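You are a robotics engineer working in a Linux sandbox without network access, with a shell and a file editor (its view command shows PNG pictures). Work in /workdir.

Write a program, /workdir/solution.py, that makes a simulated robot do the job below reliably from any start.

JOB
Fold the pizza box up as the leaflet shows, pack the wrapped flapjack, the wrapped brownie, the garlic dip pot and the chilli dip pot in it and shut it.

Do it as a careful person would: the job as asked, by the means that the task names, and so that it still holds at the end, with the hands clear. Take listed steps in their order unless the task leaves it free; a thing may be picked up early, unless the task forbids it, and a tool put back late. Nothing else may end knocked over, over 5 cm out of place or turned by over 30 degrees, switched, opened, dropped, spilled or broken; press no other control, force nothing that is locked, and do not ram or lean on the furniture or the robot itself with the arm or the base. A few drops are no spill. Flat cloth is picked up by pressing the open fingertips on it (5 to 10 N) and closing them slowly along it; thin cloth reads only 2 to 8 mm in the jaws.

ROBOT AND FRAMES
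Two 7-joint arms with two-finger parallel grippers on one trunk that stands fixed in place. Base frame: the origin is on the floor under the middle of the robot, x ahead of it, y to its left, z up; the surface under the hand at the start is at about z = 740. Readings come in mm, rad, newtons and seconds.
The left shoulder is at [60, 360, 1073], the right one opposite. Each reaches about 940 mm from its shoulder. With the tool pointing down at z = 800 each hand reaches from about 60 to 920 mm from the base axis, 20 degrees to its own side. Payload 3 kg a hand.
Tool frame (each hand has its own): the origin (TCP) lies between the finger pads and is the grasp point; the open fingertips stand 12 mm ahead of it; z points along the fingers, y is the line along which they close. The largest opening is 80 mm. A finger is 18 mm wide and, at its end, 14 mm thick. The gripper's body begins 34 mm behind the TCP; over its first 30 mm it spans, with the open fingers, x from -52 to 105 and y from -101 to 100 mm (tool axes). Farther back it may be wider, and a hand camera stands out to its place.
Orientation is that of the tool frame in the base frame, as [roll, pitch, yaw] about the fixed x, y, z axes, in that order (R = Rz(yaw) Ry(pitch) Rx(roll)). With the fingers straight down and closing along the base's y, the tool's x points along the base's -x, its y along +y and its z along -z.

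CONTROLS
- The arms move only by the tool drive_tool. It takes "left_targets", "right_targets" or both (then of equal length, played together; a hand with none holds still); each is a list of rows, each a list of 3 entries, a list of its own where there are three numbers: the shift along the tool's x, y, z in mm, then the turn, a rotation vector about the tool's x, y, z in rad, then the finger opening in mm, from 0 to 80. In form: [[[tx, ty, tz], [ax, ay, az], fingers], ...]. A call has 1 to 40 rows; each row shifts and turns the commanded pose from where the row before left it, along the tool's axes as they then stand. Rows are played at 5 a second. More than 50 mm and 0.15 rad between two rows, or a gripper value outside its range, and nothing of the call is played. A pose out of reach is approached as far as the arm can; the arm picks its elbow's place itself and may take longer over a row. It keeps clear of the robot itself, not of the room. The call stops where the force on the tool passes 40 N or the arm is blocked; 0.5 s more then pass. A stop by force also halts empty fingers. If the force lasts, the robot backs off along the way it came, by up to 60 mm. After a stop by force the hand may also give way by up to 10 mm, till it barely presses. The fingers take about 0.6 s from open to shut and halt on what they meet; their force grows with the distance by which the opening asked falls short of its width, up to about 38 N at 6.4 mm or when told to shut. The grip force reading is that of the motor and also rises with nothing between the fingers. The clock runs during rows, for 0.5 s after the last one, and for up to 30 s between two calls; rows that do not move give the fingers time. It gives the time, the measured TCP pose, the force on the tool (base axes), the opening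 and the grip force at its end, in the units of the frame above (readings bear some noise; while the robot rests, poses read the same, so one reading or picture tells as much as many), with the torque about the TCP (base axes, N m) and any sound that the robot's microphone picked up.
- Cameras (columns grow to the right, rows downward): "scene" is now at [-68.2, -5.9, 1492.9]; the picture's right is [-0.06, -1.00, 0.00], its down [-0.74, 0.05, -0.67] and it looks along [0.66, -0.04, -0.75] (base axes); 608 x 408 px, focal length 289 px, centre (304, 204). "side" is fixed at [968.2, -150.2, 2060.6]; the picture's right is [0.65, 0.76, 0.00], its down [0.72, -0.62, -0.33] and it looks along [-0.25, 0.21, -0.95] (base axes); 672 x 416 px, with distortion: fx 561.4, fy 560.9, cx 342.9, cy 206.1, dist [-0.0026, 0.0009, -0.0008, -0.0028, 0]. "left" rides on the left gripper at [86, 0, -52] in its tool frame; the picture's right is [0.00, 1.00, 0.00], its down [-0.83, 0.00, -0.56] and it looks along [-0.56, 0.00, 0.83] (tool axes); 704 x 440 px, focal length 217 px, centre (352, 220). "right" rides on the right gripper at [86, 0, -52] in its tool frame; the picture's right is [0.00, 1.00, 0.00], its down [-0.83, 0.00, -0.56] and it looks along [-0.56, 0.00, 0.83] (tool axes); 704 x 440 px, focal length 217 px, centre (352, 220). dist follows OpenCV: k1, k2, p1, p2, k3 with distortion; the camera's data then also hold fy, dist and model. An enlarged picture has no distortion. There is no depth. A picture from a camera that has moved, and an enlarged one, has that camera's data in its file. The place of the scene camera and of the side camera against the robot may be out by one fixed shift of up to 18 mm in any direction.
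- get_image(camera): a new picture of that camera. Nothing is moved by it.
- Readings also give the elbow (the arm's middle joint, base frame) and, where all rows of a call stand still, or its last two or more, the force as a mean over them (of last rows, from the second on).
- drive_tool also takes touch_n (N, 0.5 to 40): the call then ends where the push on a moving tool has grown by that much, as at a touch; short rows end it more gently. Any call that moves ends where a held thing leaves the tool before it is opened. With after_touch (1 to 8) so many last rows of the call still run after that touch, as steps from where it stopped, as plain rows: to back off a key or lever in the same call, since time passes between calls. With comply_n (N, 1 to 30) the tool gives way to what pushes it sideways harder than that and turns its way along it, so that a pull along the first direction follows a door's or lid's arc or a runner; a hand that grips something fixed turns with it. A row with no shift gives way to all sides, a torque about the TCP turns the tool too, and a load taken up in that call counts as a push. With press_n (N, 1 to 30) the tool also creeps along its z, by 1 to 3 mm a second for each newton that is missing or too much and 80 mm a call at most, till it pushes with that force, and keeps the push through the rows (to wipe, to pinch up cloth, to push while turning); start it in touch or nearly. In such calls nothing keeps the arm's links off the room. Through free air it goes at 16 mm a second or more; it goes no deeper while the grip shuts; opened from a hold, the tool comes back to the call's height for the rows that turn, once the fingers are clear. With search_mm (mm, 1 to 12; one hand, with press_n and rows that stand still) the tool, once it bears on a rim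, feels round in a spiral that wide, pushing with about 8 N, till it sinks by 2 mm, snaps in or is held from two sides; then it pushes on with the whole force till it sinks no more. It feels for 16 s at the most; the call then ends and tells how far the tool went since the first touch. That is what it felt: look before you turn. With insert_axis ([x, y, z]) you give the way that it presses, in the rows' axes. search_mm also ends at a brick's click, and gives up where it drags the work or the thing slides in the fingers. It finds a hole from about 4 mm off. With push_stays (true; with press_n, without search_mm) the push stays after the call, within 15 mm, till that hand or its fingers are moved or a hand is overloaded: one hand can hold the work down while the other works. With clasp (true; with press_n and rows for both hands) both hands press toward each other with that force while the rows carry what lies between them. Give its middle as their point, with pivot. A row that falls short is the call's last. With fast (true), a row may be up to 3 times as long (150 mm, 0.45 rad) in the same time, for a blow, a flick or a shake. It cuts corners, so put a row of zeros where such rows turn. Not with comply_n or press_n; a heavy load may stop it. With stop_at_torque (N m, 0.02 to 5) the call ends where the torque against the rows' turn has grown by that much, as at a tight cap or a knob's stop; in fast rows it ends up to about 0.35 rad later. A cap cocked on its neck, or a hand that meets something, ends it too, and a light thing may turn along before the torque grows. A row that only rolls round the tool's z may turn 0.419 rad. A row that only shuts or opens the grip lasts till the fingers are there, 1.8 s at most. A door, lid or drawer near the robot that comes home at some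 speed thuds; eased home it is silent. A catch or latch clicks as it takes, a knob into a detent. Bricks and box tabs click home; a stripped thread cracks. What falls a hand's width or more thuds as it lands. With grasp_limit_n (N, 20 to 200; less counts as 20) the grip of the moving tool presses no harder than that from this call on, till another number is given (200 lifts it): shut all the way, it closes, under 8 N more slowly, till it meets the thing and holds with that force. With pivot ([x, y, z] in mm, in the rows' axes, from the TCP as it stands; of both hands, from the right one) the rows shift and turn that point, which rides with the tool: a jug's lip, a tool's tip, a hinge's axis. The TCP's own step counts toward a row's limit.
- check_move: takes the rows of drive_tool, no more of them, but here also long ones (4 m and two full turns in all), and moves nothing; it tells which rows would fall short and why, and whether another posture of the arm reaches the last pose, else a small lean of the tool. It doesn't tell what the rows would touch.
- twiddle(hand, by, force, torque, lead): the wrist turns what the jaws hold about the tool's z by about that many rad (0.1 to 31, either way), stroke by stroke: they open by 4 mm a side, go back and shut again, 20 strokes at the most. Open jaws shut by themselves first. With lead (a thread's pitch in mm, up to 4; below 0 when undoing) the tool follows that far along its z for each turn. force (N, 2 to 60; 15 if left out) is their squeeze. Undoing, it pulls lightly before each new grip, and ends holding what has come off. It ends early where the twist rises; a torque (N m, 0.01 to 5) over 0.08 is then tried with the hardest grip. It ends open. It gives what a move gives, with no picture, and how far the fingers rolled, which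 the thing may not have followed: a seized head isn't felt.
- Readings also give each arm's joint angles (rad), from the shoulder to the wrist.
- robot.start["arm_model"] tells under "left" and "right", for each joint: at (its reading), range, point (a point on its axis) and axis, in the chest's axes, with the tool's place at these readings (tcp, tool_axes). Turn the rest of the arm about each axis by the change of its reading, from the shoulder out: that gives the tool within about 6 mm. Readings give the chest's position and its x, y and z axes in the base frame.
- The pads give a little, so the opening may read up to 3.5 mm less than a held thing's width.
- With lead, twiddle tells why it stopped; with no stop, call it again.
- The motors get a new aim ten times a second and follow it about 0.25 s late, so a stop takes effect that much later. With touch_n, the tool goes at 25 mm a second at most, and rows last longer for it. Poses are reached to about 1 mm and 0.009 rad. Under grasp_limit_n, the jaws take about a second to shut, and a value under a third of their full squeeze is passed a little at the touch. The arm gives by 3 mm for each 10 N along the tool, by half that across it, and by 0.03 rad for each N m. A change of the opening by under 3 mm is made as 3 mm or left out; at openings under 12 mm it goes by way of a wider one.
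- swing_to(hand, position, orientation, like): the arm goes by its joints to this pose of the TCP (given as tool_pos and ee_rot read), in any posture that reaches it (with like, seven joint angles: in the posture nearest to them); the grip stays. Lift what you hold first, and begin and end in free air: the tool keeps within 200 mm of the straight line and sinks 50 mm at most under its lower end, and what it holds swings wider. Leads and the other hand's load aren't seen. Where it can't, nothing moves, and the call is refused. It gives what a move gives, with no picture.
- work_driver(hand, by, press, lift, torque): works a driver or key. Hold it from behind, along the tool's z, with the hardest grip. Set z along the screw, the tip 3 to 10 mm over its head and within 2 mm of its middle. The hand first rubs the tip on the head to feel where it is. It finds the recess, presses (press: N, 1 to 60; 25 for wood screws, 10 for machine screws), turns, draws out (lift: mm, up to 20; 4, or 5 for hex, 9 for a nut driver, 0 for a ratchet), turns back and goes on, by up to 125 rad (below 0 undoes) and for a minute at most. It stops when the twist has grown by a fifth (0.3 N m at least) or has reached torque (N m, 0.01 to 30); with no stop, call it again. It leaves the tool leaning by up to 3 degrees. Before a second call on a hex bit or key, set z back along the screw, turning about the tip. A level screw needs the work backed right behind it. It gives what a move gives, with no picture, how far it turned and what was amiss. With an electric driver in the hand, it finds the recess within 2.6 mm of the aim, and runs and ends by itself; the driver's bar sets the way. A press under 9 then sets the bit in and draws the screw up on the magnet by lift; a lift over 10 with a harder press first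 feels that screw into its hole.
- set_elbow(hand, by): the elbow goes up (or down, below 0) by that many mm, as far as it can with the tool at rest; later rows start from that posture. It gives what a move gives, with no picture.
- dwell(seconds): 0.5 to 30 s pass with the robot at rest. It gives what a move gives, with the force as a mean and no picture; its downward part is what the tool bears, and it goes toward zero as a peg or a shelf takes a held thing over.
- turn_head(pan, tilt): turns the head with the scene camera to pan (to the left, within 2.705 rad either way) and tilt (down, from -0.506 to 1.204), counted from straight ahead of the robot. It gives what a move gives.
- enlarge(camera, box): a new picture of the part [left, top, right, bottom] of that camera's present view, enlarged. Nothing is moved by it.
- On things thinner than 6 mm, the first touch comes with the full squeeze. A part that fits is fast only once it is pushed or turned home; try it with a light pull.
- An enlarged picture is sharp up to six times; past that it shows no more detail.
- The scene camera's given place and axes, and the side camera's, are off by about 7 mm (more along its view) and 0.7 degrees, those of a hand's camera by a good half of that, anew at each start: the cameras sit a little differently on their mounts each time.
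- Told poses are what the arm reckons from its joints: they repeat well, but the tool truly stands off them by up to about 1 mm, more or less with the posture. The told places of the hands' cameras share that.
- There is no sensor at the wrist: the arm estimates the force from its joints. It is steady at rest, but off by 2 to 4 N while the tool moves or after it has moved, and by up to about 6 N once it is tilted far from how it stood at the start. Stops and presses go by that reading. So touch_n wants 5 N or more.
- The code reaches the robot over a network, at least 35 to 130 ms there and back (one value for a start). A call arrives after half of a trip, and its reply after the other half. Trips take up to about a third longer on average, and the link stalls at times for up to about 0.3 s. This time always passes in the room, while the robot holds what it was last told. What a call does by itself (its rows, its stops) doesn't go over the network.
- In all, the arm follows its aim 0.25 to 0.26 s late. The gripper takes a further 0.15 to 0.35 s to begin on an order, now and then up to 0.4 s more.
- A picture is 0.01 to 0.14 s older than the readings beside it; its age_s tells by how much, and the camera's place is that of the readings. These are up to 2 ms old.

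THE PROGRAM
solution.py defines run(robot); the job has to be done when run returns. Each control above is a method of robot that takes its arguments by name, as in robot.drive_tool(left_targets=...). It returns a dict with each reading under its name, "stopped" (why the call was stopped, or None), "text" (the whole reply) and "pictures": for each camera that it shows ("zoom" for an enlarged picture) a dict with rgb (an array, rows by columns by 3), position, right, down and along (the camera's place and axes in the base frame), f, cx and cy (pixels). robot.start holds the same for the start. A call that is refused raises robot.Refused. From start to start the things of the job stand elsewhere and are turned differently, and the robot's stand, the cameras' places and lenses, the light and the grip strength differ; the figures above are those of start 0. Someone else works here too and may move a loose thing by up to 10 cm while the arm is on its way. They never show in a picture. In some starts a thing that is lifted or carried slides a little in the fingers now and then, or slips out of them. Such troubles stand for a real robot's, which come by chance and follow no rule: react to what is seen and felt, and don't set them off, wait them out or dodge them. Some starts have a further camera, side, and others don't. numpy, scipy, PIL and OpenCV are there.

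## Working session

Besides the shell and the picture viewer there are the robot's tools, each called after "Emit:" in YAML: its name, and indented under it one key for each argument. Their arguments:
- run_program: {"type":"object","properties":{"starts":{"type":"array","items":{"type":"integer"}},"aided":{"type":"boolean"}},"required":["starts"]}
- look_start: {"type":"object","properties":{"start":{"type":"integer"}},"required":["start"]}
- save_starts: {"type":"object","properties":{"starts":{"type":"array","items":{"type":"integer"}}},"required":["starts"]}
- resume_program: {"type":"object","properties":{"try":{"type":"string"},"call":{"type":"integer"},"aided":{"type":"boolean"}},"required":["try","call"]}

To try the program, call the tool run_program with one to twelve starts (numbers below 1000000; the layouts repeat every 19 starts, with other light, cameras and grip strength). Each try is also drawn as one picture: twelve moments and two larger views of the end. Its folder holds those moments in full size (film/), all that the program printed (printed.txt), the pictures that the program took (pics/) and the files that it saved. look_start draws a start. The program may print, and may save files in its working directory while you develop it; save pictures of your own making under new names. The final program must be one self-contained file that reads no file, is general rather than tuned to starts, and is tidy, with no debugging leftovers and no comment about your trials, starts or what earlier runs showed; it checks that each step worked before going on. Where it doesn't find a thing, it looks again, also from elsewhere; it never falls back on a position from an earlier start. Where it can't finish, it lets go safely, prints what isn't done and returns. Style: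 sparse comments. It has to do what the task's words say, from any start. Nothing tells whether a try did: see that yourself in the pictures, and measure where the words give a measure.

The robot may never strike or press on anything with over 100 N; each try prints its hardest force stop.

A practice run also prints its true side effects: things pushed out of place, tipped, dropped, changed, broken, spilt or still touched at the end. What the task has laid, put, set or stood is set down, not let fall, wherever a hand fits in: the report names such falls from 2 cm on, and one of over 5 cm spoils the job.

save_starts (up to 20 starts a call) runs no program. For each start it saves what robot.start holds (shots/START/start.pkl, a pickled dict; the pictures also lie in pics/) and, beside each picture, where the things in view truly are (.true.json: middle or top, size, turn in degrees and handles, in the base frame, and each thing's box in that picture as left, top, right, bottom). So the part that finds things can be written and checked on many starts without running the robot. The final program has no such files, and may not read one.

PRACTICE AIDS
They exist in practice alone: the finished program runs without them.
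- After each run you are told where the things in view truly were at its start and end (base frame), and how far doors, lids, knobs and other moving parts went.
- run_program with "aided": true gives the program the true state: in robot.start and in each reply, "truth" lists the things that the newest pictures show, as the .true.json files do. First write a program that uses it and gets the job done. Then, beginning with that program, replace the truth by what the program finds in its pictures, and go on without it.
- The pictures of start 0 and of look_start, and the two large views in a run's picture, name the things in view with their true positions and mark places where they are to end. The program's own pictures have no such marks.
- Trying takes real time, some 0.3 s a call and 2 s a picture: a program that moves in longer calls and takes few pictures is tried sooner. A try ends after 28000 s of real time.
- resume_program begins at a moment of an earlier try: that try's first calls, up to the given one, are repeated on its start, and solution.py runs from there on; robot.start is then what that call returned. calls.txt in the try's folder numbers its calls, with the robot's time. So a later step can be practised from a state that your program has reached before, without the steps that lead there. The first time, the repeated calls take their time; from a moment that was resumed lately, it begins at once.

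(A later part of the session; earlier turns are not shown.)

Emit:
run_program:
  starts: [1,9,0,5]
  aided: true

```text
start 1: the program ran to its end; ended at 387 s after 240 calls; force stops 2, the hardest at 58 N; side effects: none; picture: runs/057_start1/film.png
truly, at the start (base frame, mm): pizza box middle [602.0, 187.0, 741.0], turned 29.0 degrees; wrapped flapjack middle [574.0, -168.0, 761.0], turned 142.0 degrees; pizza box inside top [601.0, 189.0, 743.0], turned 29.0 degrees; wrapped brownie middle [526.0, -228.0, 763.0], turned 142.0 degrees; garlic dip pot middle [657.0, -131.0, 765.0], turned 142.0 degrees; chilli dip pot middle [591.0, -79.0, 765.0], turned 142.0 degrees; pizza box back wall middle [545.0, 289.0, 741.0], turned to 0.0 degrees (shut 90.0, open 0.0); pizza box right side middle [699.0, 242.0, 741.0], turned to 0.0 degrees (shut 90.0, open 0.0); pizza box right back ear middle [642.0, 342.0, 741.0], turned to 0.0 degrees (shut 90.0, open 0.0); pizza box left side middle [505.0, 133.0, 741.0], turned to 0.0 degrees (shut 90.0, open 0.0); pizza box front wall middle [659.0, 86.0, 741.0], turned to -0.0 degrees (shut 90.0, open 0.0); pizza box left back ear middle [449.0, 233.0, 741.0], turned to 0.0 degrees (shut 90.0, open 0.0); pizza box right front ear middle [757.0, 139.0, 741.0], turned to 0.0 degrees (shut 90.0, open 0.0); pizza box wall top middle [671.0, 66.0, 741.0], turned to 0.0 degrees (shut 90.0, open 0.0); pizza box lid middle [491.0, 385.0, 741.0], turned to 0.0 degrees (shut 90.0, open 0.0); pizza box right lid wing middle [578.0, 438.0, 741.0], turned to 0.0 degrees (shut 90.0, open 0.0)
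truly, at the end (base frame, mm): pizza box middle [523.0, -86.0, 775.0], turned 97.0 degrees; wrapped flapjack middle [574.0, -168.0, 761.0], turned 142.0 degrees; pizza box inside top [521.0, -86.0, 776.0], turned 97.0 degrees; wrapped brownie middle [526.0, -228.0, 763.0], turned 142.0 degrees; garlic dip pot middle [657.0, -131.0, 765.0], turned 142.0 degrees; chilli dip pot middle [596.0, -79.0, 765.0], turned 143.0 degrees; pizza box inner wall middle [617.0, -73.0, 834.0], turned to 56.3 degrees (shut 90.0, open 0.0); pizza box wall top middle [636.0, -71.0, 825.0], turned to 47.6 degrees (shut 90.0, open 0.0); pizza box left front ear middle [621.0, -141.0, 809.0], turned to 88.1 degrees (shut 90.0, open 0.0); pizza box front wall middle [627.0, -72.0, 805.0], turned to 51.4 degrees (shut 90.0, open 0.0); pizza box left side middle [532.0, -177.0, 795.0], turned to 88.7 degrees (shut 90.0, open 0.0); pizza box right front ear middle [603.0, -7.0, 806.0], turned to 89.3 degrees (shut 90.0, open 0.0); pizza box right side middle [508.0, 5.0, 793.0], turned to 89.3 degrees (shut 90.0, open 0.0); pizza box left back ear middle [437.0, -167.0, 782.0], turned to 88.2 degrees (shut 90.0, open 0.0); pizza box right back ear middle [418.0, -29.0, 780.0], turned to 87.2 degrees (shut 90.0, open 0.0); green board middle [575.0, -167.0, 745.0], turned 142.0 degrees
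truly, parts that move: pizza box back wall turns from 90 (shut) to 0 (open) degrees: 0 at the start, -2.4 to 8.9 on the way, -0.1 at the end; pizza box right side turns from 90 (shut) to 0 (open) degrees: 0 at the start, 0 to 158.5 on the way, 89.3 at the end; pizza box right back ear turns from 90 (shut) to 0 (open) degrees: 0 at the start, -72.1 to 153.3 on the way, 87.2 at the end; pizza box left side turns from 90 (shut) to 0 (open) degrees: 0 at the start, 0 to 152.4 on the way, 88.7 at the end; pizza box front wall turns from 90 (shut) to 0 (open) degrees: -0 at the start, -0 to 91.8 on the way, 51.4 at the end; pizza box left back ear turns from 90 (shut) to 0 (open) degrees: 0 at the start, -51.5 to 154.8 on the way, 88.2 at the end; pizza box right front ear turns from 90 (shut) to 0 (open) degrees: 0 at the start, -67.6 to 160.2 on the way, 89.3 at the end; pizza box wall top turns from 90 (shut) to 0 (open) degrees: 0 at the start, 0 to 88.4 on the way, 47.6 at the end
first side eased: stopped in row 34 (right hand): the force on the tool passed its limit at 40 N (the readings
front wall rolled over: stopped in row 3 (left hand): the force on the tool passed its limit at 58 N (the read
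Cannot find the box.
Not done: front wall rolled over, back wall up, first wing in, second wing in, flap in, wrapped flapjack packe

start 9: the program ran to its end; ended at 683 s after 427 calls; force stops 0; side effects: none; picture: runs/057_start9/film.png
truly, at the start (base frame, mm): pizza box middle [658.0, 279.0, 741.0], turned 1.0 degrees; wrapped flapjack middle [504.0, -4.0, 761.0], turned -86.0 degrees; pizza box inside top [658.0, 281.0, 743.0], turned 1.0 degrees; wrapped brownie middle [581.0, 1.0, 763.0], turned -86.0 degrees; garlic dip pot middle [421.0, 33.0, 765.0], turned -86.0 degrees; chilli dip pot middle [426.0, -51.0, 765.0], turned -86.0 degrees; burner cap middle [595.0, -260.0, 748.0], turned -90.0 degrees; small flame crown middle [515.0, -260.0, 757.0], turned -90.0 degrees; burner head middle [550.0, -370.0, 765.0], turned -90.0 degrees; green board middle [503.0, -4.0, 745.0], turned -86.0 degrees; pizza box left back ear middle [545.0, 393.0, 741.0], turned to 0.0 degrees (shut 90.0, open 0.0); pizza box left side middle [547.0, 277.0, 741.0], turned to 0.0 degrees (shut 90.0, open 0.0); pizza box back wall middle [656.0, 395.0, 741.0], turned to 0.0 degrees (shut 90.0, open 0.0); pizza box left lid wing middle [553.0, 507.0, 741.0], turned to 0.0 degrees (shut 90.0, open 0.0); red tea towel middle [889.0, -52.0, 769.0], its own corners [[859.0, -64.0, 745.0], [868.0, -181.0, 748.0], [845.0, -18.0, 785.0], [840.0, 112.0, 763.0]], 19% lying open; pizza box lid middle [655.0, 506.0, 741.0], turned to 0.0 degrees (shut 90.0, open 0.0)
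truly, at the end (base frame, mm): pizza box middle [402.0, 188.0, 741.0], turned 7.0 degrees; wrapped flapjack middle [358.0, 212.0, 754.0], turned -82.0 degrees; pizza box inside top [402.0, 190.0, 743.0], turned 7.0 degrees; wrapped brownie middle [444.0, 162.0, 756.0], turned -83.0 degrees; garlic dip pot middle [372.0, 134.0, 758.0], turned -86.0 degrees; chilli dip pot middle [428.0, 239.0, 758.0], turned -95.0 degrees; pizza box wall top middle [413.0, 95.0, 781.0], turned to 79.9 degrees (shut 90.0, open 0.0); pizza box right front ear middle [480.0, 103.0, 761.0], turned to 89.5 degrees (shut 90.0, open 0.0); pizza box right back ear middle [459.0, 289.0, 761.0], turned to 89.3 degrees (shut 90.0, open 0.0); pizza box front wall middle [414.0, 92.0, 761.0], turned to 89.3 degrees (shut 90.0, open 0.0); pizza box inner wall middle [413.0, 99.0, 763.0], turned to 98.9 degrees (shut 90.0, open 0.0); pizza box lid flap middle [412.0, 103.0, 763.0], turned to 85.7 degrees (shut 90.0, open 0.0); green board middle [503.0, -4.0, 745.0], turned -86.0 degrees; pizza box back wall middle [390.0, 285.0, 761.0], turned to 86.8 degrees (shut 90.0, open 0.0); pizza box right lid wing middle [486.0, 203.0, 765.0], turned to 98.5 degrees (shut 90.0, open 0.0); pizza box right side middle [493.0, 199.0, 761.0], turned to 90.3 degrees (shut 90.0, open 0.0)
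truly, parts that move: pizza box left back ear turns from 90 (shut) to 0 (open) degrees: 0 at the start, -63.2 to 157 on the way, 89.3 at the end; pizza box left side turns from 90 (shut) to 0 (open) degrees: 0 at the start, 0 to 155.8 on the way, 90.2 at the end; pizza box back wall turns from 90 (shut) to 0 (open) degrees: 0 at the start, -2.3 to 90.7 on the way, 86.8 at the end; pizza box left lid wing turns from 90 (shut) to 0 (open) degrees: 0 at the start, 0 to 171.8 on the way, 96.5 at the end; pizza box lid turns from 90 (shut) to 0 (open) degrees: 0 at the start, -1.5 to 93.7 on the way, 93.7 at the end; pizza box left front ear turns from 90 (shut) to 0 (open) degrees: 0 at the start, -63.2 to 156.5 on the way, 89.5 at the end; pizza box front wall turns from 90 (shut) to 0 (open) degrees: -0 at the start, -0 to 91.6 on the way, 89.3 at the end; pizza box inner wall turns from 90 (shut) to 0 (open) degrees: 0 at the start, 0 to 109.1 on the way, 98.9 at the end
wrapped brownie packed: stopped in row 7 (right hand): the held thing left the tool; the commanded pose is now
The box is folded, packed and shut.

start 0: the program ran to its end; ended at 60 s after 46 calls; force stops 1, the hardest at 40 N; side effects: staff tee was pushed out of place; picture: runs/057_start0/film.png
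truly, at the start (base frame, mm): pizza box middle [676.0, 190.0, 741.0], turned -6.0 degrees; wrapped flapjack middle [617.0, -159.0, 761.0], turned -167.0 degrees; pizza box inside top [676.0, 192.0, 743.0], turned -6.0 degrees; wrapped brownie middle [634.0, -234.0, 763.0], turned -167.0 degrees; garlic dip pot middle [640.0, -71.0, 765.0], turned -167.0 degrees; chilli dip pot middle [558.0, -89.0, 765.0], turned -167.0 degrees; green board middle [616.0, -158.0, 745.0], turned -167.0 degrees; pizza box left side middle [566.0, 202.0, 741.0], turned to 0.0 degrees (shut 90.0, open 0.0); pizza box left back ear middle [578.0, 317.0, 741.0], turned to 0.0 degrees (shut 90.0, open 0.0); pizza box inner wall middle [659.0, 30.0, 741.0], turned to 0.0 degrees (shut 90.0, open 0.0); pizza box left front ear middle [553.0, 85.0, 741.0], turned to -0.0 degrees (shut 90.0, open 0.0); pizza box back wall middle [688.0, 306.0, 742.0], turned to 0.2 degrees (shut 90.0, open 0.0); pizza box wall top middle [661.0, 52.0, 741.0], turned to 0.0 degrees (shut 90.0, open 0.0); pizza box front wall middle [664.0, 75.0, 741.0], turned to -0.0 degrees (shut 90.0, open 0.0); pizza box left lid wing middle [599.0, 430.0, 743.0], turned to -0.0 degrees (shut 90.0, open 0.0); pizza box right side middle [787.0, 179.0, 741.0], turned to 0.0 degrees (shut 90.0, open 0.0)
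truly, at the end (base frame, mm): pizza box middle [573.0, 150.0, 752.0], turned 59.0 degrees; wrapped flapjack middle [617.0, -159.0, 761.0], turned -167.0 degrees; pizza box inside top [571.0, 150.0, 753.0], turned 59.0 degrees; wrapped brownie middle [634.0, -234.0, 763.0], turned -167.0 degrees; garlic dip pot middle [640.0, -71.0, 765.0], turned -167.0 degrees; chilli dip pot middle [558.0, -89.0, 765.0], turned -167.0 degrees; pizza box right side middle [630.0, 245.0, 758.0], turned to 0.0 degrees (shut 90.0, open 0.0); pizza box right back ear middle [531.0, 304.0, 762.0], turned to 0.0 degrees (shut 90.0, open 0.0); pizza box back wall middle [473.0, 210.0, 754.0], turned to -2.9 degrees (shut 90.0, open 0.0); pizza box left front ear middle [616.0, -6.0, 743.0], turned to 1.4 degrees (shut 90.0, open 0.0); green board middle [616.0, -158.0, 745.0], turned -167.0 degrees; pizza box left side middle [515.0, 55.0, 745.0], turned to 0.1 degrees (shut 90.0, open 0.0); pizza box right front ear middle [730.0, 184.0, 755.0], turned to 0.0 degrees (shut 90.0, open 0.0); pizza box front wall middle [672.0, 90.0, 748.0], turned to -0.0 degrees (shut 90.0, open 0.0); pizza box wall top middle [692.0, 78.0, 748.0], turned to 0.1 degrees (shut 90.0, open 0.0); pizza box right lid wing middle [429.0, 356.0, 751.0], turned to 0.1 degrees (shut 90.0, open 0.0)
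truly, parts that move: pizza box left side turns from 90 (shut) to 0 (open) degrees: 0 at the start, 0 to 0.1 on the way, 0.1 at the end; pizza box left back ear turns from 90 (shut) to 0 (open) degrees: 0 at the start, 0 to 0 on the way, 0 at the end; pizza box inner wall turns from 90 (shut) to 0 (open) degrees: 0 at the start, 0 to 0 on the way, 0 at the end; pizza box left front ear turns from 90 (shut) to 0 (open) degrees: -0 at the start, -0 to 1.4 on the way, 1.4 at the end; pizza box back wall turns from 90 (shut) to 0 (open) degrees: 0.2 at the start, -2.9 to 0.2 on the way, -2.9 at the end; pizza box wall top turns from 90 (shut) to 0 (open) degrees: 0 at the start, 0 to 0.1 on the way, 0.1 at the end; pizza box front wall turns from 90 (shut) to 0 (open) degrees: -0 at the start, -0 to -0 on the way, -0 at the end; pizza box left lid wing turns from 90 (shut) to 0 (open) degrees: -0 at the start, -0 to -0 on the way, -0 at the end
first side eased: stopped in row 34 (left hand): the force on the tool passed its limit at 40 N (the readings 
Cannot find the box.
Not done: first side eased, second side eased, first side up, second side up, back ears in, front ears in, fro

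start 5: the program ran to its end; ended at 478 s after 305 calls; force stops 1, the hardest at 40 N; side effects: none; picture: runs/057_start5/film.png
truly, at the start (base frame, mm): pizza box middle [626.0, 213.0, 741.0], turned 34.0 degrees; wrapped flapjack middle [630.0, -80.0, 761.0], turned -95.0 degrees; pizza box inside top [625.0, 214.0, 743.0], turned 34.0 degrees; wrapped brownie middle [706.0, -86.0, 763.0], turned -95.0 degrees; garlic dip pot middle [552.0, -31.0, 765.0], turned -95.0 degrees; chilli dip pot middle [546.0, -115.0, 765.0], turned -95.0 degrees; pizza box right side middle [718.0, 275.0, 741.0], turned to 0.0 degrees (shut 90.0, open 0.0); pizza box back wall middle [561.0, 310.0, 741.0], turned to 0.0 degrees (shut 90.0, open 0.0); pizza box right back ear middle [654.0, 371.0, 741.0], turned to 0.0 degrees (shut 90.0, open 0.0); small flame crown middle [565.0, -360.0, 757.0], turned -90.0 degrees; burner cap middle [645.0, -360.0, 748.0], turned -90.0 degrees; pizza box front wall middle [691.0, 116.0, 741.0], turned to -0.0 degrees (shut 90.0, open 0.0); pizza box left side middle [534.0, 151.0, 741.0], turned to 0.0 degrees (shut 90.0, open 0.0); pizza box right front ear middle [783.0, 177.0, 741.0], turned to 0.0 degrees (shut 90.0, open 0.0); pizza box left back ear middle [470.0, 247.0, 741.0], turned to 0.0 degrees (shut 90.0, open 0.0); pizza box wall top middle [703.0, 97.0, 741.0], turned to 0.0 degrees (shut 90.0, open 0.0)
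truly, at the end (base frame, mm): pizza box middle [530.0, 239.0, 742.0], turned -11.0 degrees; wrapped flapjack middle [630.0, -80.0, 761.0], turned -95.0 degrees; pizza box inside top [530.0, 241.0, 743.0], turned -11.0 degrees; wrapped brownie middle [706.0, -86.0, 763.0], turned -95.0 degrees; garlic dip pot middle [552.0, -31.0, 765.0], turned -95.0 degrees; chilli dip pot middle [546.0, -115.0, 765.0], turned -95.0 degrees; pizza box inner wall middle [510.0, 138.0, 789.0], turned to 44.8 degrees (shut 90.0, open 0.0); pizza box wall top middle [507.0, 121.0, 776.0], turned to 50.2 degrees (shut 90.0, open 0.0); pizza box left back ear middle [480.0, 344.0, 761.0], turned to 91.0 degrees (shut 90.0, open 0.0); pizza box right front ear middle [578.0, 133.0, 761.0], turned to 87.2 degrees (shut 90.0, open 0.0); pizza box front wall middle [509.0, 132.0, 757.0], turned to 51.6 degrees (shut 90.0, open 0.0); pizza box right back ear middle [616.0, 317.0, 761.0], turned to 89.8 degrees (shut 90.0, open 0.0); pizza box back wall middle [553.0, 353.0, 742.0], turned to 0.1 degrees (shut 90.0, open 0.0); pizza box left front ear middle [445.0, 160.0, 761.0], turned to 86.9 degrees (shut 90.0, open 0.0); pizza box left side middle [440.0, 257.0, 761.0], turned to 89.5 degrees (shut 90.0, open 0.0); pizza box lid middle [574.0, 462.0, 742.0], turned to -0.1 degrees (shut 90.0, open 0.0)
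truly, parts that move: pizza box right side turns from 90 (shut) to 0 (open) degrees: 0 at the start, 0 to 158.5 on the way, 89.9 at the end; pizza box back wall turns from 90 (shut) to 0 (open) degrees: 0 at the start, -2.4 to 9.3 on the way, 0.1 at the end; pizza box right back ear turns from 90 (shut) to 0 (open) degrees: 0 at the start, -72.4 to 157 on the way, 89.8 at the end; pizza box front wall turns from 90 (shut) to 0 (open) degrees: -0 at the start, -0 to 91.1 on the way, 51.6 at the end; pizza box left side turns from 90 (shut) to 0 (open) degrees: 0 at the start, 0 to 157.5 on the way, 89.5 at the end; pizza box right front ear turns from 90 (shut) to 0 (open) degrees: 0 at the start, -68 to 153.5 on the way, 87.2 at the end; pizza box left back ear turns from 90 (shut) to 0 (open) degrees: 0 at the start, -68.8 to 158.7 on the way, 91 at the end; pizza box wall top turns from 90 (shut) to 0 (open) degrees: 0 at the start, 0 to 98.4 on the way, 50.2 at the end
front wall rolled over: the card is not in the jaws
front wall rolled over: stopped in row 1 (left hand): the force on the tool passed its limit at 40 N (the read
front wall rolled over: the card is not in the jaws
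front wall rolled over: the card is not in the jaws
Not done: front wall rolled over, back wall up, first wing in, second wing in, flap in, wrapped flapjack packe
```

```bash
cd /workdir && ls && wc -l src/*
```

```text
F2
L
L2
R
S
build
dev.py
e1.py
e10.py
e11.py
e12.py
e13.py
e2.py
e3.py
e4.py
e5.py
e6.py
e7.py
e8.py
e9.py
ed.py
fake.py
fake2.py
feas.py
geom.py
gl.py
head.py
jc.py
keep_051.py
kin.py
lay.py
lay2.py
lib0.py
lib1.py
mk.sh
mont.py
ops1.py
ops2.py
ops3.py
ops4.py
ops5.py
ov.py
over.py
pics
rect.py
rectify.py
runs
shots
solution.py
src
start0
stat.py
summ.py
t1.py
t2.py
t3.py
t4.py
t5.py
thumb.py
tm.py
topmap.py
v
vv.py
x1.py
  232 src/a_base.py
   71 src/b_model.py
  248 src/c_sight.py
  134 src/d_plan.py
  162 src/e_bench.py
  425 src/f_job.py
 1272 total
```

```bash
cd /workdir && cat src/a_base* src/b_model*
```

```text
"""Folds the pizza box as the leaflet shows, packs the four sides and shuts it.

Lengths are in mm, angles in degrees. The box frame has its origin under the middle of the
base, x across the box, y toward the lid and z up.
"""
import re
from contextlib import suppress
from functools import partial
from itertools import zip_longest
from typing import NamedTuple

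import cv2
import numpy as np
from numpy.linalg import norm
from scipy.spatial.transform import Rotation

TABLE = 740.0
HANDS = ('left', 'right')
OTHER = {'left': 'right', 'right': 'left'}
HEADING = {'left': 115, 'right': 245}  # where the hand camera stands with the wrist mid-range
TIP = (0, 0, 12)
STILL = [(None, None, None)]


class Trouble(Exception):
    """A step did not go as planned."""


class Lost(Exception):
    """A thing cannot be found."""


def vec(*values):
    return np.array(values, float)


def sin(a):
    return np.sin(np.radians(a))


def cos(a):
    return np.cos(np.radians(a))


def wrap(a, span=360):
    return (a + span / 2) % span - span / 2


def rot_x(a):
    return np.array([[1, 0, 0], [0, cos(a), -sin(a)], [0, sin(a), cos(a)]])


def rot_y(a):
    return np.array([[cos(a), 0, sin(a)], [0, 1, 0], [-sin(a), 0, cos(a)]])


def rot_z(a):
    return np.array([[cos(a), -sin(a), 0], [sin(a), cos(a), 0], [0, 0, 1]])


def turned(rotvec):
    return Rotation.from_rotvec(rotvec).as_matrix()


def turn_between(start, end):
    return Rotation.from_matrix(start.T @ end).as_rotvec()


def down(head, lean=0, toward=None):
    """Fingers down, camera on the side `head`, wrist leaning to the side `toward`."""
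    toward = head if toward is None else toward
    return rot_z(toward) @ rot_y(lean) @ rot_z(head - toward) @ np.diag([1., -1, -1])


class Frame:
    def __init__(self, origin, axes):
        self.origin, self.axes = np.asarray(origin, float), axes
        self.yaw = np.degrees(np.arctan2(axes[1, 0], axes[0, 0]))

    @staticmethod
    def flat(x, y, yaw, z=TABLE):
        return Frame((x, y, z), rot_z(yaw))

    @property
    def place(self):
        return vec(*self.origin[:2], self.yaw)

    def point(self, p):
        return self.origin + np.asarray(p, float) @ self.axes.T

    def local(self, p):
        return (np.asarray(p, float) - self.origin) @ self.axes

    def sub(self, x, y, yaw=0):
        return Frame(self.point((x, y, 0)), self.axes @ rot_z(yaw))

    def hinged(self, pivot, rotation):
        """This frame after a turn about one of its points."""
        return Frame(self.point(pivot - rotation @ pivot), self.axes @ rotation)

    def __call__(self, p, rotation, opening=None, at=TIP):
        """The waypoint that puts the tool's point `at` on the point p of this frame."""
        rotation = self.axes @ rotation
        return self.point(p) - rotation @ np.asarray(at, float), rotation, opening


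ROOM = Frame.flat(0, 0, 0)


class Arms:
    """Drives the hands through waypoints (position, rotation, opening); None keeps a value."""

    def __init__(self, robot):
        self.robot, self.reading, self.clicks = robot, robot.start, 0
        self.aim = {h: self.pose(h) for h in HANDS}
        self.grip = {h: float(np.clip(self.opening(h), 0, 80)) for h in HANDS}

    def pose(self, hand):
        rotation = Rotation.from_euler('xyz', self.reading[hand + '_ee_rot']).as_matrix()
        return vec(*self.reading[hand + '_tool_pos']), rotation

    def tip(self, hand):
        position, rotation = self.pose(hand)
        return position + rotation @ TIP

    def force(self, hand):
        return vec(*self.reading.get(hand + '_mean force', self.reading[hand + '_ft_force']))

    def load(self, hand):
        return norm(self.force(hand))

    def opening(self, hand):
        return self.reading[hand + '_opening']

    def wait(self, seconds):
        self.reading = self.robot.dwell(seconds=seconds)

    def spread(self, ways, step):
        """One waypoint for each row; the hands reach their n-th waypoints together."""
        rows = {hand: [(*self.aim[hand], self.grip[hand])] for hand in ways}
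        for stage in zip_longest(*ways.values(), fillvalue=STILL[0]):
            legs = {}
            for hand, goal in zip(ways, stage):
                p, rotation, _ = last = rows[hand][-1]
                q, end, grip = [old if new is None else new for old, new in zip(last, goal)]
                legs[hand] = p, rotation, q - p, turn_between(rotation, end), float(np.clip(grip, 0, 80))
            n = 1 + int(max(max(norm(leg[2]) / step, norm(leg[3]) / .145) for leg in legs.values()) - 1e-6)
            for hand, (p, rotation, shift, turn, grip) in legs.items():
                rows[hand] += [(p + shift * k, rotation @ turned(turn * k), grip) for k in np.arange(1, n + 1) / n]
        return {hand: way[1:] for hand, way in rows.items()}

    def go(self, ways, step=45, **options):
        """Plays the ways together. Raises Trouble where a hand is stopped or falls short."""
        rows, targets = self.spread(ways, step), {}
        for hand, way in rows.items():
            targets[hand + '_targets'] = [
                [((q - p) @ rotation).tolist(), turn_between(rotation, end).tolist(), grip]
                for (p, rotation, *_), (q, end, grip) in zip([self.aim[hand], *way], way[:40])]
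        self.reading = self.robot.drive_tool(**targets, **options)
        text, stopped = self.reading['text'], self.reading['stopped'] or ''
        self.clicks += sum(line.count('click') for line in text.split('\n') if line.startswith('heard'))
        played = min(40, len(way))
        for hand, way in rows.items():
            *self.aim[hand], self.grip[hand] = way[played - 1]
        short = re.search(r'out of reach.*?row (\d+).*short by ([\d.]+) mm and ([\d.]+) rad', text)
        if stopped or short:
            self.aim.update({hand: self.pose(hand) for hand in (HANDS if stopped else ways)})
            if 'left the tool' in stopped and all(self.grip[hand] for hand in ways):
                played = min(played, int(re.search(r'row (\d+)', stopped)[1])) - 1
            elif not stopped and float(short[2]) < 3 and float(short[3]) < .1:
                played = int(short[1])
            else:
                raise Trouble(stopped or 'a pose is out of reach')
        if played < len(way):
            self.go({hand: way[played:] for hand, way in rows.items()}, step, **options)

    def up(self, hand, height):
        p, rotation = self.aim[hand]
        rise = max(0, TABLE + height - (p + rotation @ TIP)[2])
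        return [(p + (0, 0, rise * k), rotation, None) for k in (.4, 1)]

    def travel(self, goals, height, land=True):
        """Lifts the hands, takes them across, turning each wrist the way it can go, and lowers them."""
        ways = {}
        for hand, (goal, end, opening) in goals.items():
            way = self.up(hand, height)
            p, rotation, _ = way[-1]
            over = goal + (0, 0, max(0, TABLE + height - (goal + end @ TIP)[2]))
            a, b = [HEADING[hand] + wrap(np.degrees(np.arctan2(r[0, 1], -r[1, 1])) - HEADING[hand])
                    for r in (rotation, end)]
            half = rotation @ turned(turn_between(rotation, end) / 2) if abs(a - b) < 120 else down((a + b) / 2)
            ways[hand] = way + [((p + over) / 2, half, opening), (over, end, opening)]
            ways[hand] += [(goal + (over - goal) * k, end, opening) for k in (.2, .06, 0)] * land
        self.go(ways)
        for hand in () if land else goals:
            (p, rotation), (q, end) = self.aim[hand], self.pose(hand)
            if norm(p - q) > 3 or norm(turn_between(rotation, end)) > .03:
                self.aim[hand] = q, end

    def untwist(self, hand):
        """Brings the elbow back on top if the arm has wound itself up."""
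        joints, (p, rotation) = self.reading[hand + '_joint angles'], self.aim[hand]
        if max(abs(joints[0] - joints[2]) / 2, abs(joints[4])) > .8 or abs(joints[1] * joints[2]) > .25 or joints[5] < 0:
            with suppress(self.robot.Refused):
                self.reading = self.robot.swing_to(
                    hand=hand, position=p.tolist(), orientation=Rotation.from_matrix(rotation).as_euler('xyz').tolist(),
                    like=[0, 0, 0, 2.2, 0, .9, joints[6]])
                self.aim[hand] = self.pose(hand)

    def press(self, hands, newtons):
        """Lowers hands that hover just over the card until each pushes with that force."""
        def lowered(hand, by):
            return self.aim[hand][0] - (0, 0, by), self.aim[hand][1], None
        free = {h: self.force(h)[2] for h in hands}
        self.go({h: [lowered(h, by) for by in np.linspace(3, 5 + newtons / 3, 3 + int(newtons / 5))] + STILL * 2
                 for h in hands}, step=5)
        for _ in range(6):
            lack = {h: newtons + free[h] - self.force(h)[2] for h in hands}
            if max(map(abs, lack.values())) < 3.5:
                return
            self.go({h: [lowered(h, np.clip(lack[h] / 2.6, -4, 4))] + STILL * 2 for h in hands})
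        raise Trouble('no firm touch')

    def bear(self, hand, pose, depth, newtons):
        """Goes to pose(depth), and deeper, until the hand pushes sideways with that force; returns the depth."""
        for _ in range(4):
            self.go({hand: [pose(depth)] + STILL * 2}, step=5)
            lack = newtons - norm(self.force(hand)[:2])
            if lack < 2:
                return depth
            depth += min(3.5, lack / 1.2)
        raise Trouble('no hold on the edge')


def mirrored(x, y):
    """A symmetrical outline from its right half."""
    return list(zip(x, y)) + [(-a, b) for a, b in zip(x, y)][::-1]


def prism(outline, low, high):
    return np.array([(x, y, z) for z in (low, high) for x, y in outline], float)


def block(xs, ys, zs):
    return prism([(x, y) for x in xs for y in ys], *zs)


def border(outline, gap):
    """Points along a convex outline, each with the direction that leads out of it."""
    corners, found = vec(*outline), []
    for a, b in zip(corners, np.roll(corners, -1, 0)):
        length = norm(b - a)
        out = vec(b[1] - a[1], a[0] - b[0]) / length
        out *= np.sign(out @ (a - corners.mean(0)))
        count = int(length / gap)
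        found += [(*(a + (b - a) * (i + .5) / count), *out) for i in range(count)]
    return np.array(found)


# name: parent, a point of the crease, the heading from the crease onto the panel, the flat outline
PANELS = {
    'base': (None, None, None, mirrored((91.5, 91.5), (-96.5, 96.5))),
    'front': ('base', (0, -96.5), -90, mirrored((93, 93), (-135.6, -96.5))),
    'top': ('front', (0, -135.6), -90, mirrored((90, 90), (-142.4, -135.6))),
    'inner': ('top', (0, -142.4), -90, mirrored((86.5, 89.5), (-180, -142.4))),
    'back': ('base', (0, 96.5), 90, mirrored((92, 92), (96.5, 135.6))),
    'lid': ('back', (0, 135.6), 90, mirrored((88, 88), (135.6, 318.3))),
    'flap': ('lid', (0, 318.3), 90, mirrored((82.7, 71.3), (318.3, 349))),
}
for _side, _heading in ((1, 0), (-1, 180)):
    for _name, _parent, _crease, _toward, _outline in (
            ('side', 'base', (91.5, 0), _heading, ((91.5, -93.3), (130.8, -93.3), (130.8, 93.3), (91.5, 93.3))),
            ('front ear', ('side', _side), (0, -93.3), -90,
             ((94, -93.3), (128.7, -93.3), (128.7, -125), (119, -143.5), (94, -143.5))),
            ('back ear', ('side', _side), (0, 93.3), 90,
             ((94, 93.3), (128.7, 93.3), (128.7, 121), (119, 139.5), (94, 139.5))),
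            ('wing', 'lid', (86.5, 0), _heading,
             ((86.5, 140), (99, 146), (110, 158), (118.5, 175), (118.5, 300), (86.5, 312)))):
        PANELS[_name, _side] = (_parent, (_side * _crease[0], _crease[1]), _toward,
                                [(_side * x, y) for x, y in _outline])
CARD = 2.8
SLABS = {name: prism(panel[3], 0, CARD) for name, panel in PANELS.items()}
BORDERS = {name: border(panel[3], 5) for name, panel in PANELS.items()}


class Box(Frame):
    """The place of the box and the angle of each of its creases."""

    def __init__(self, place, fold):
        super().__init__((*place[:2], TABLE), rot_z(place[2]))
        self.fold, self.panels = fold, {}
        for name, (parent, crease, heading, _) in PANELS.items():
            self.panels[name] = self if parent is None else self.panels[parent].hinged(
                vec(*crease, CARD / 2), rot_z(heading) @ rot_y(-fold.get(name, 0)) @ rot_z(-heading))

    def at(self, place):
        return Box(place, self.fold)

    def bent(self, angles):
        return Box(self.place, {**self.fold, **angles})

    def solids(self):
        return [frame.point(SLABS[name]) for name, frame in self.panels.items()]
```

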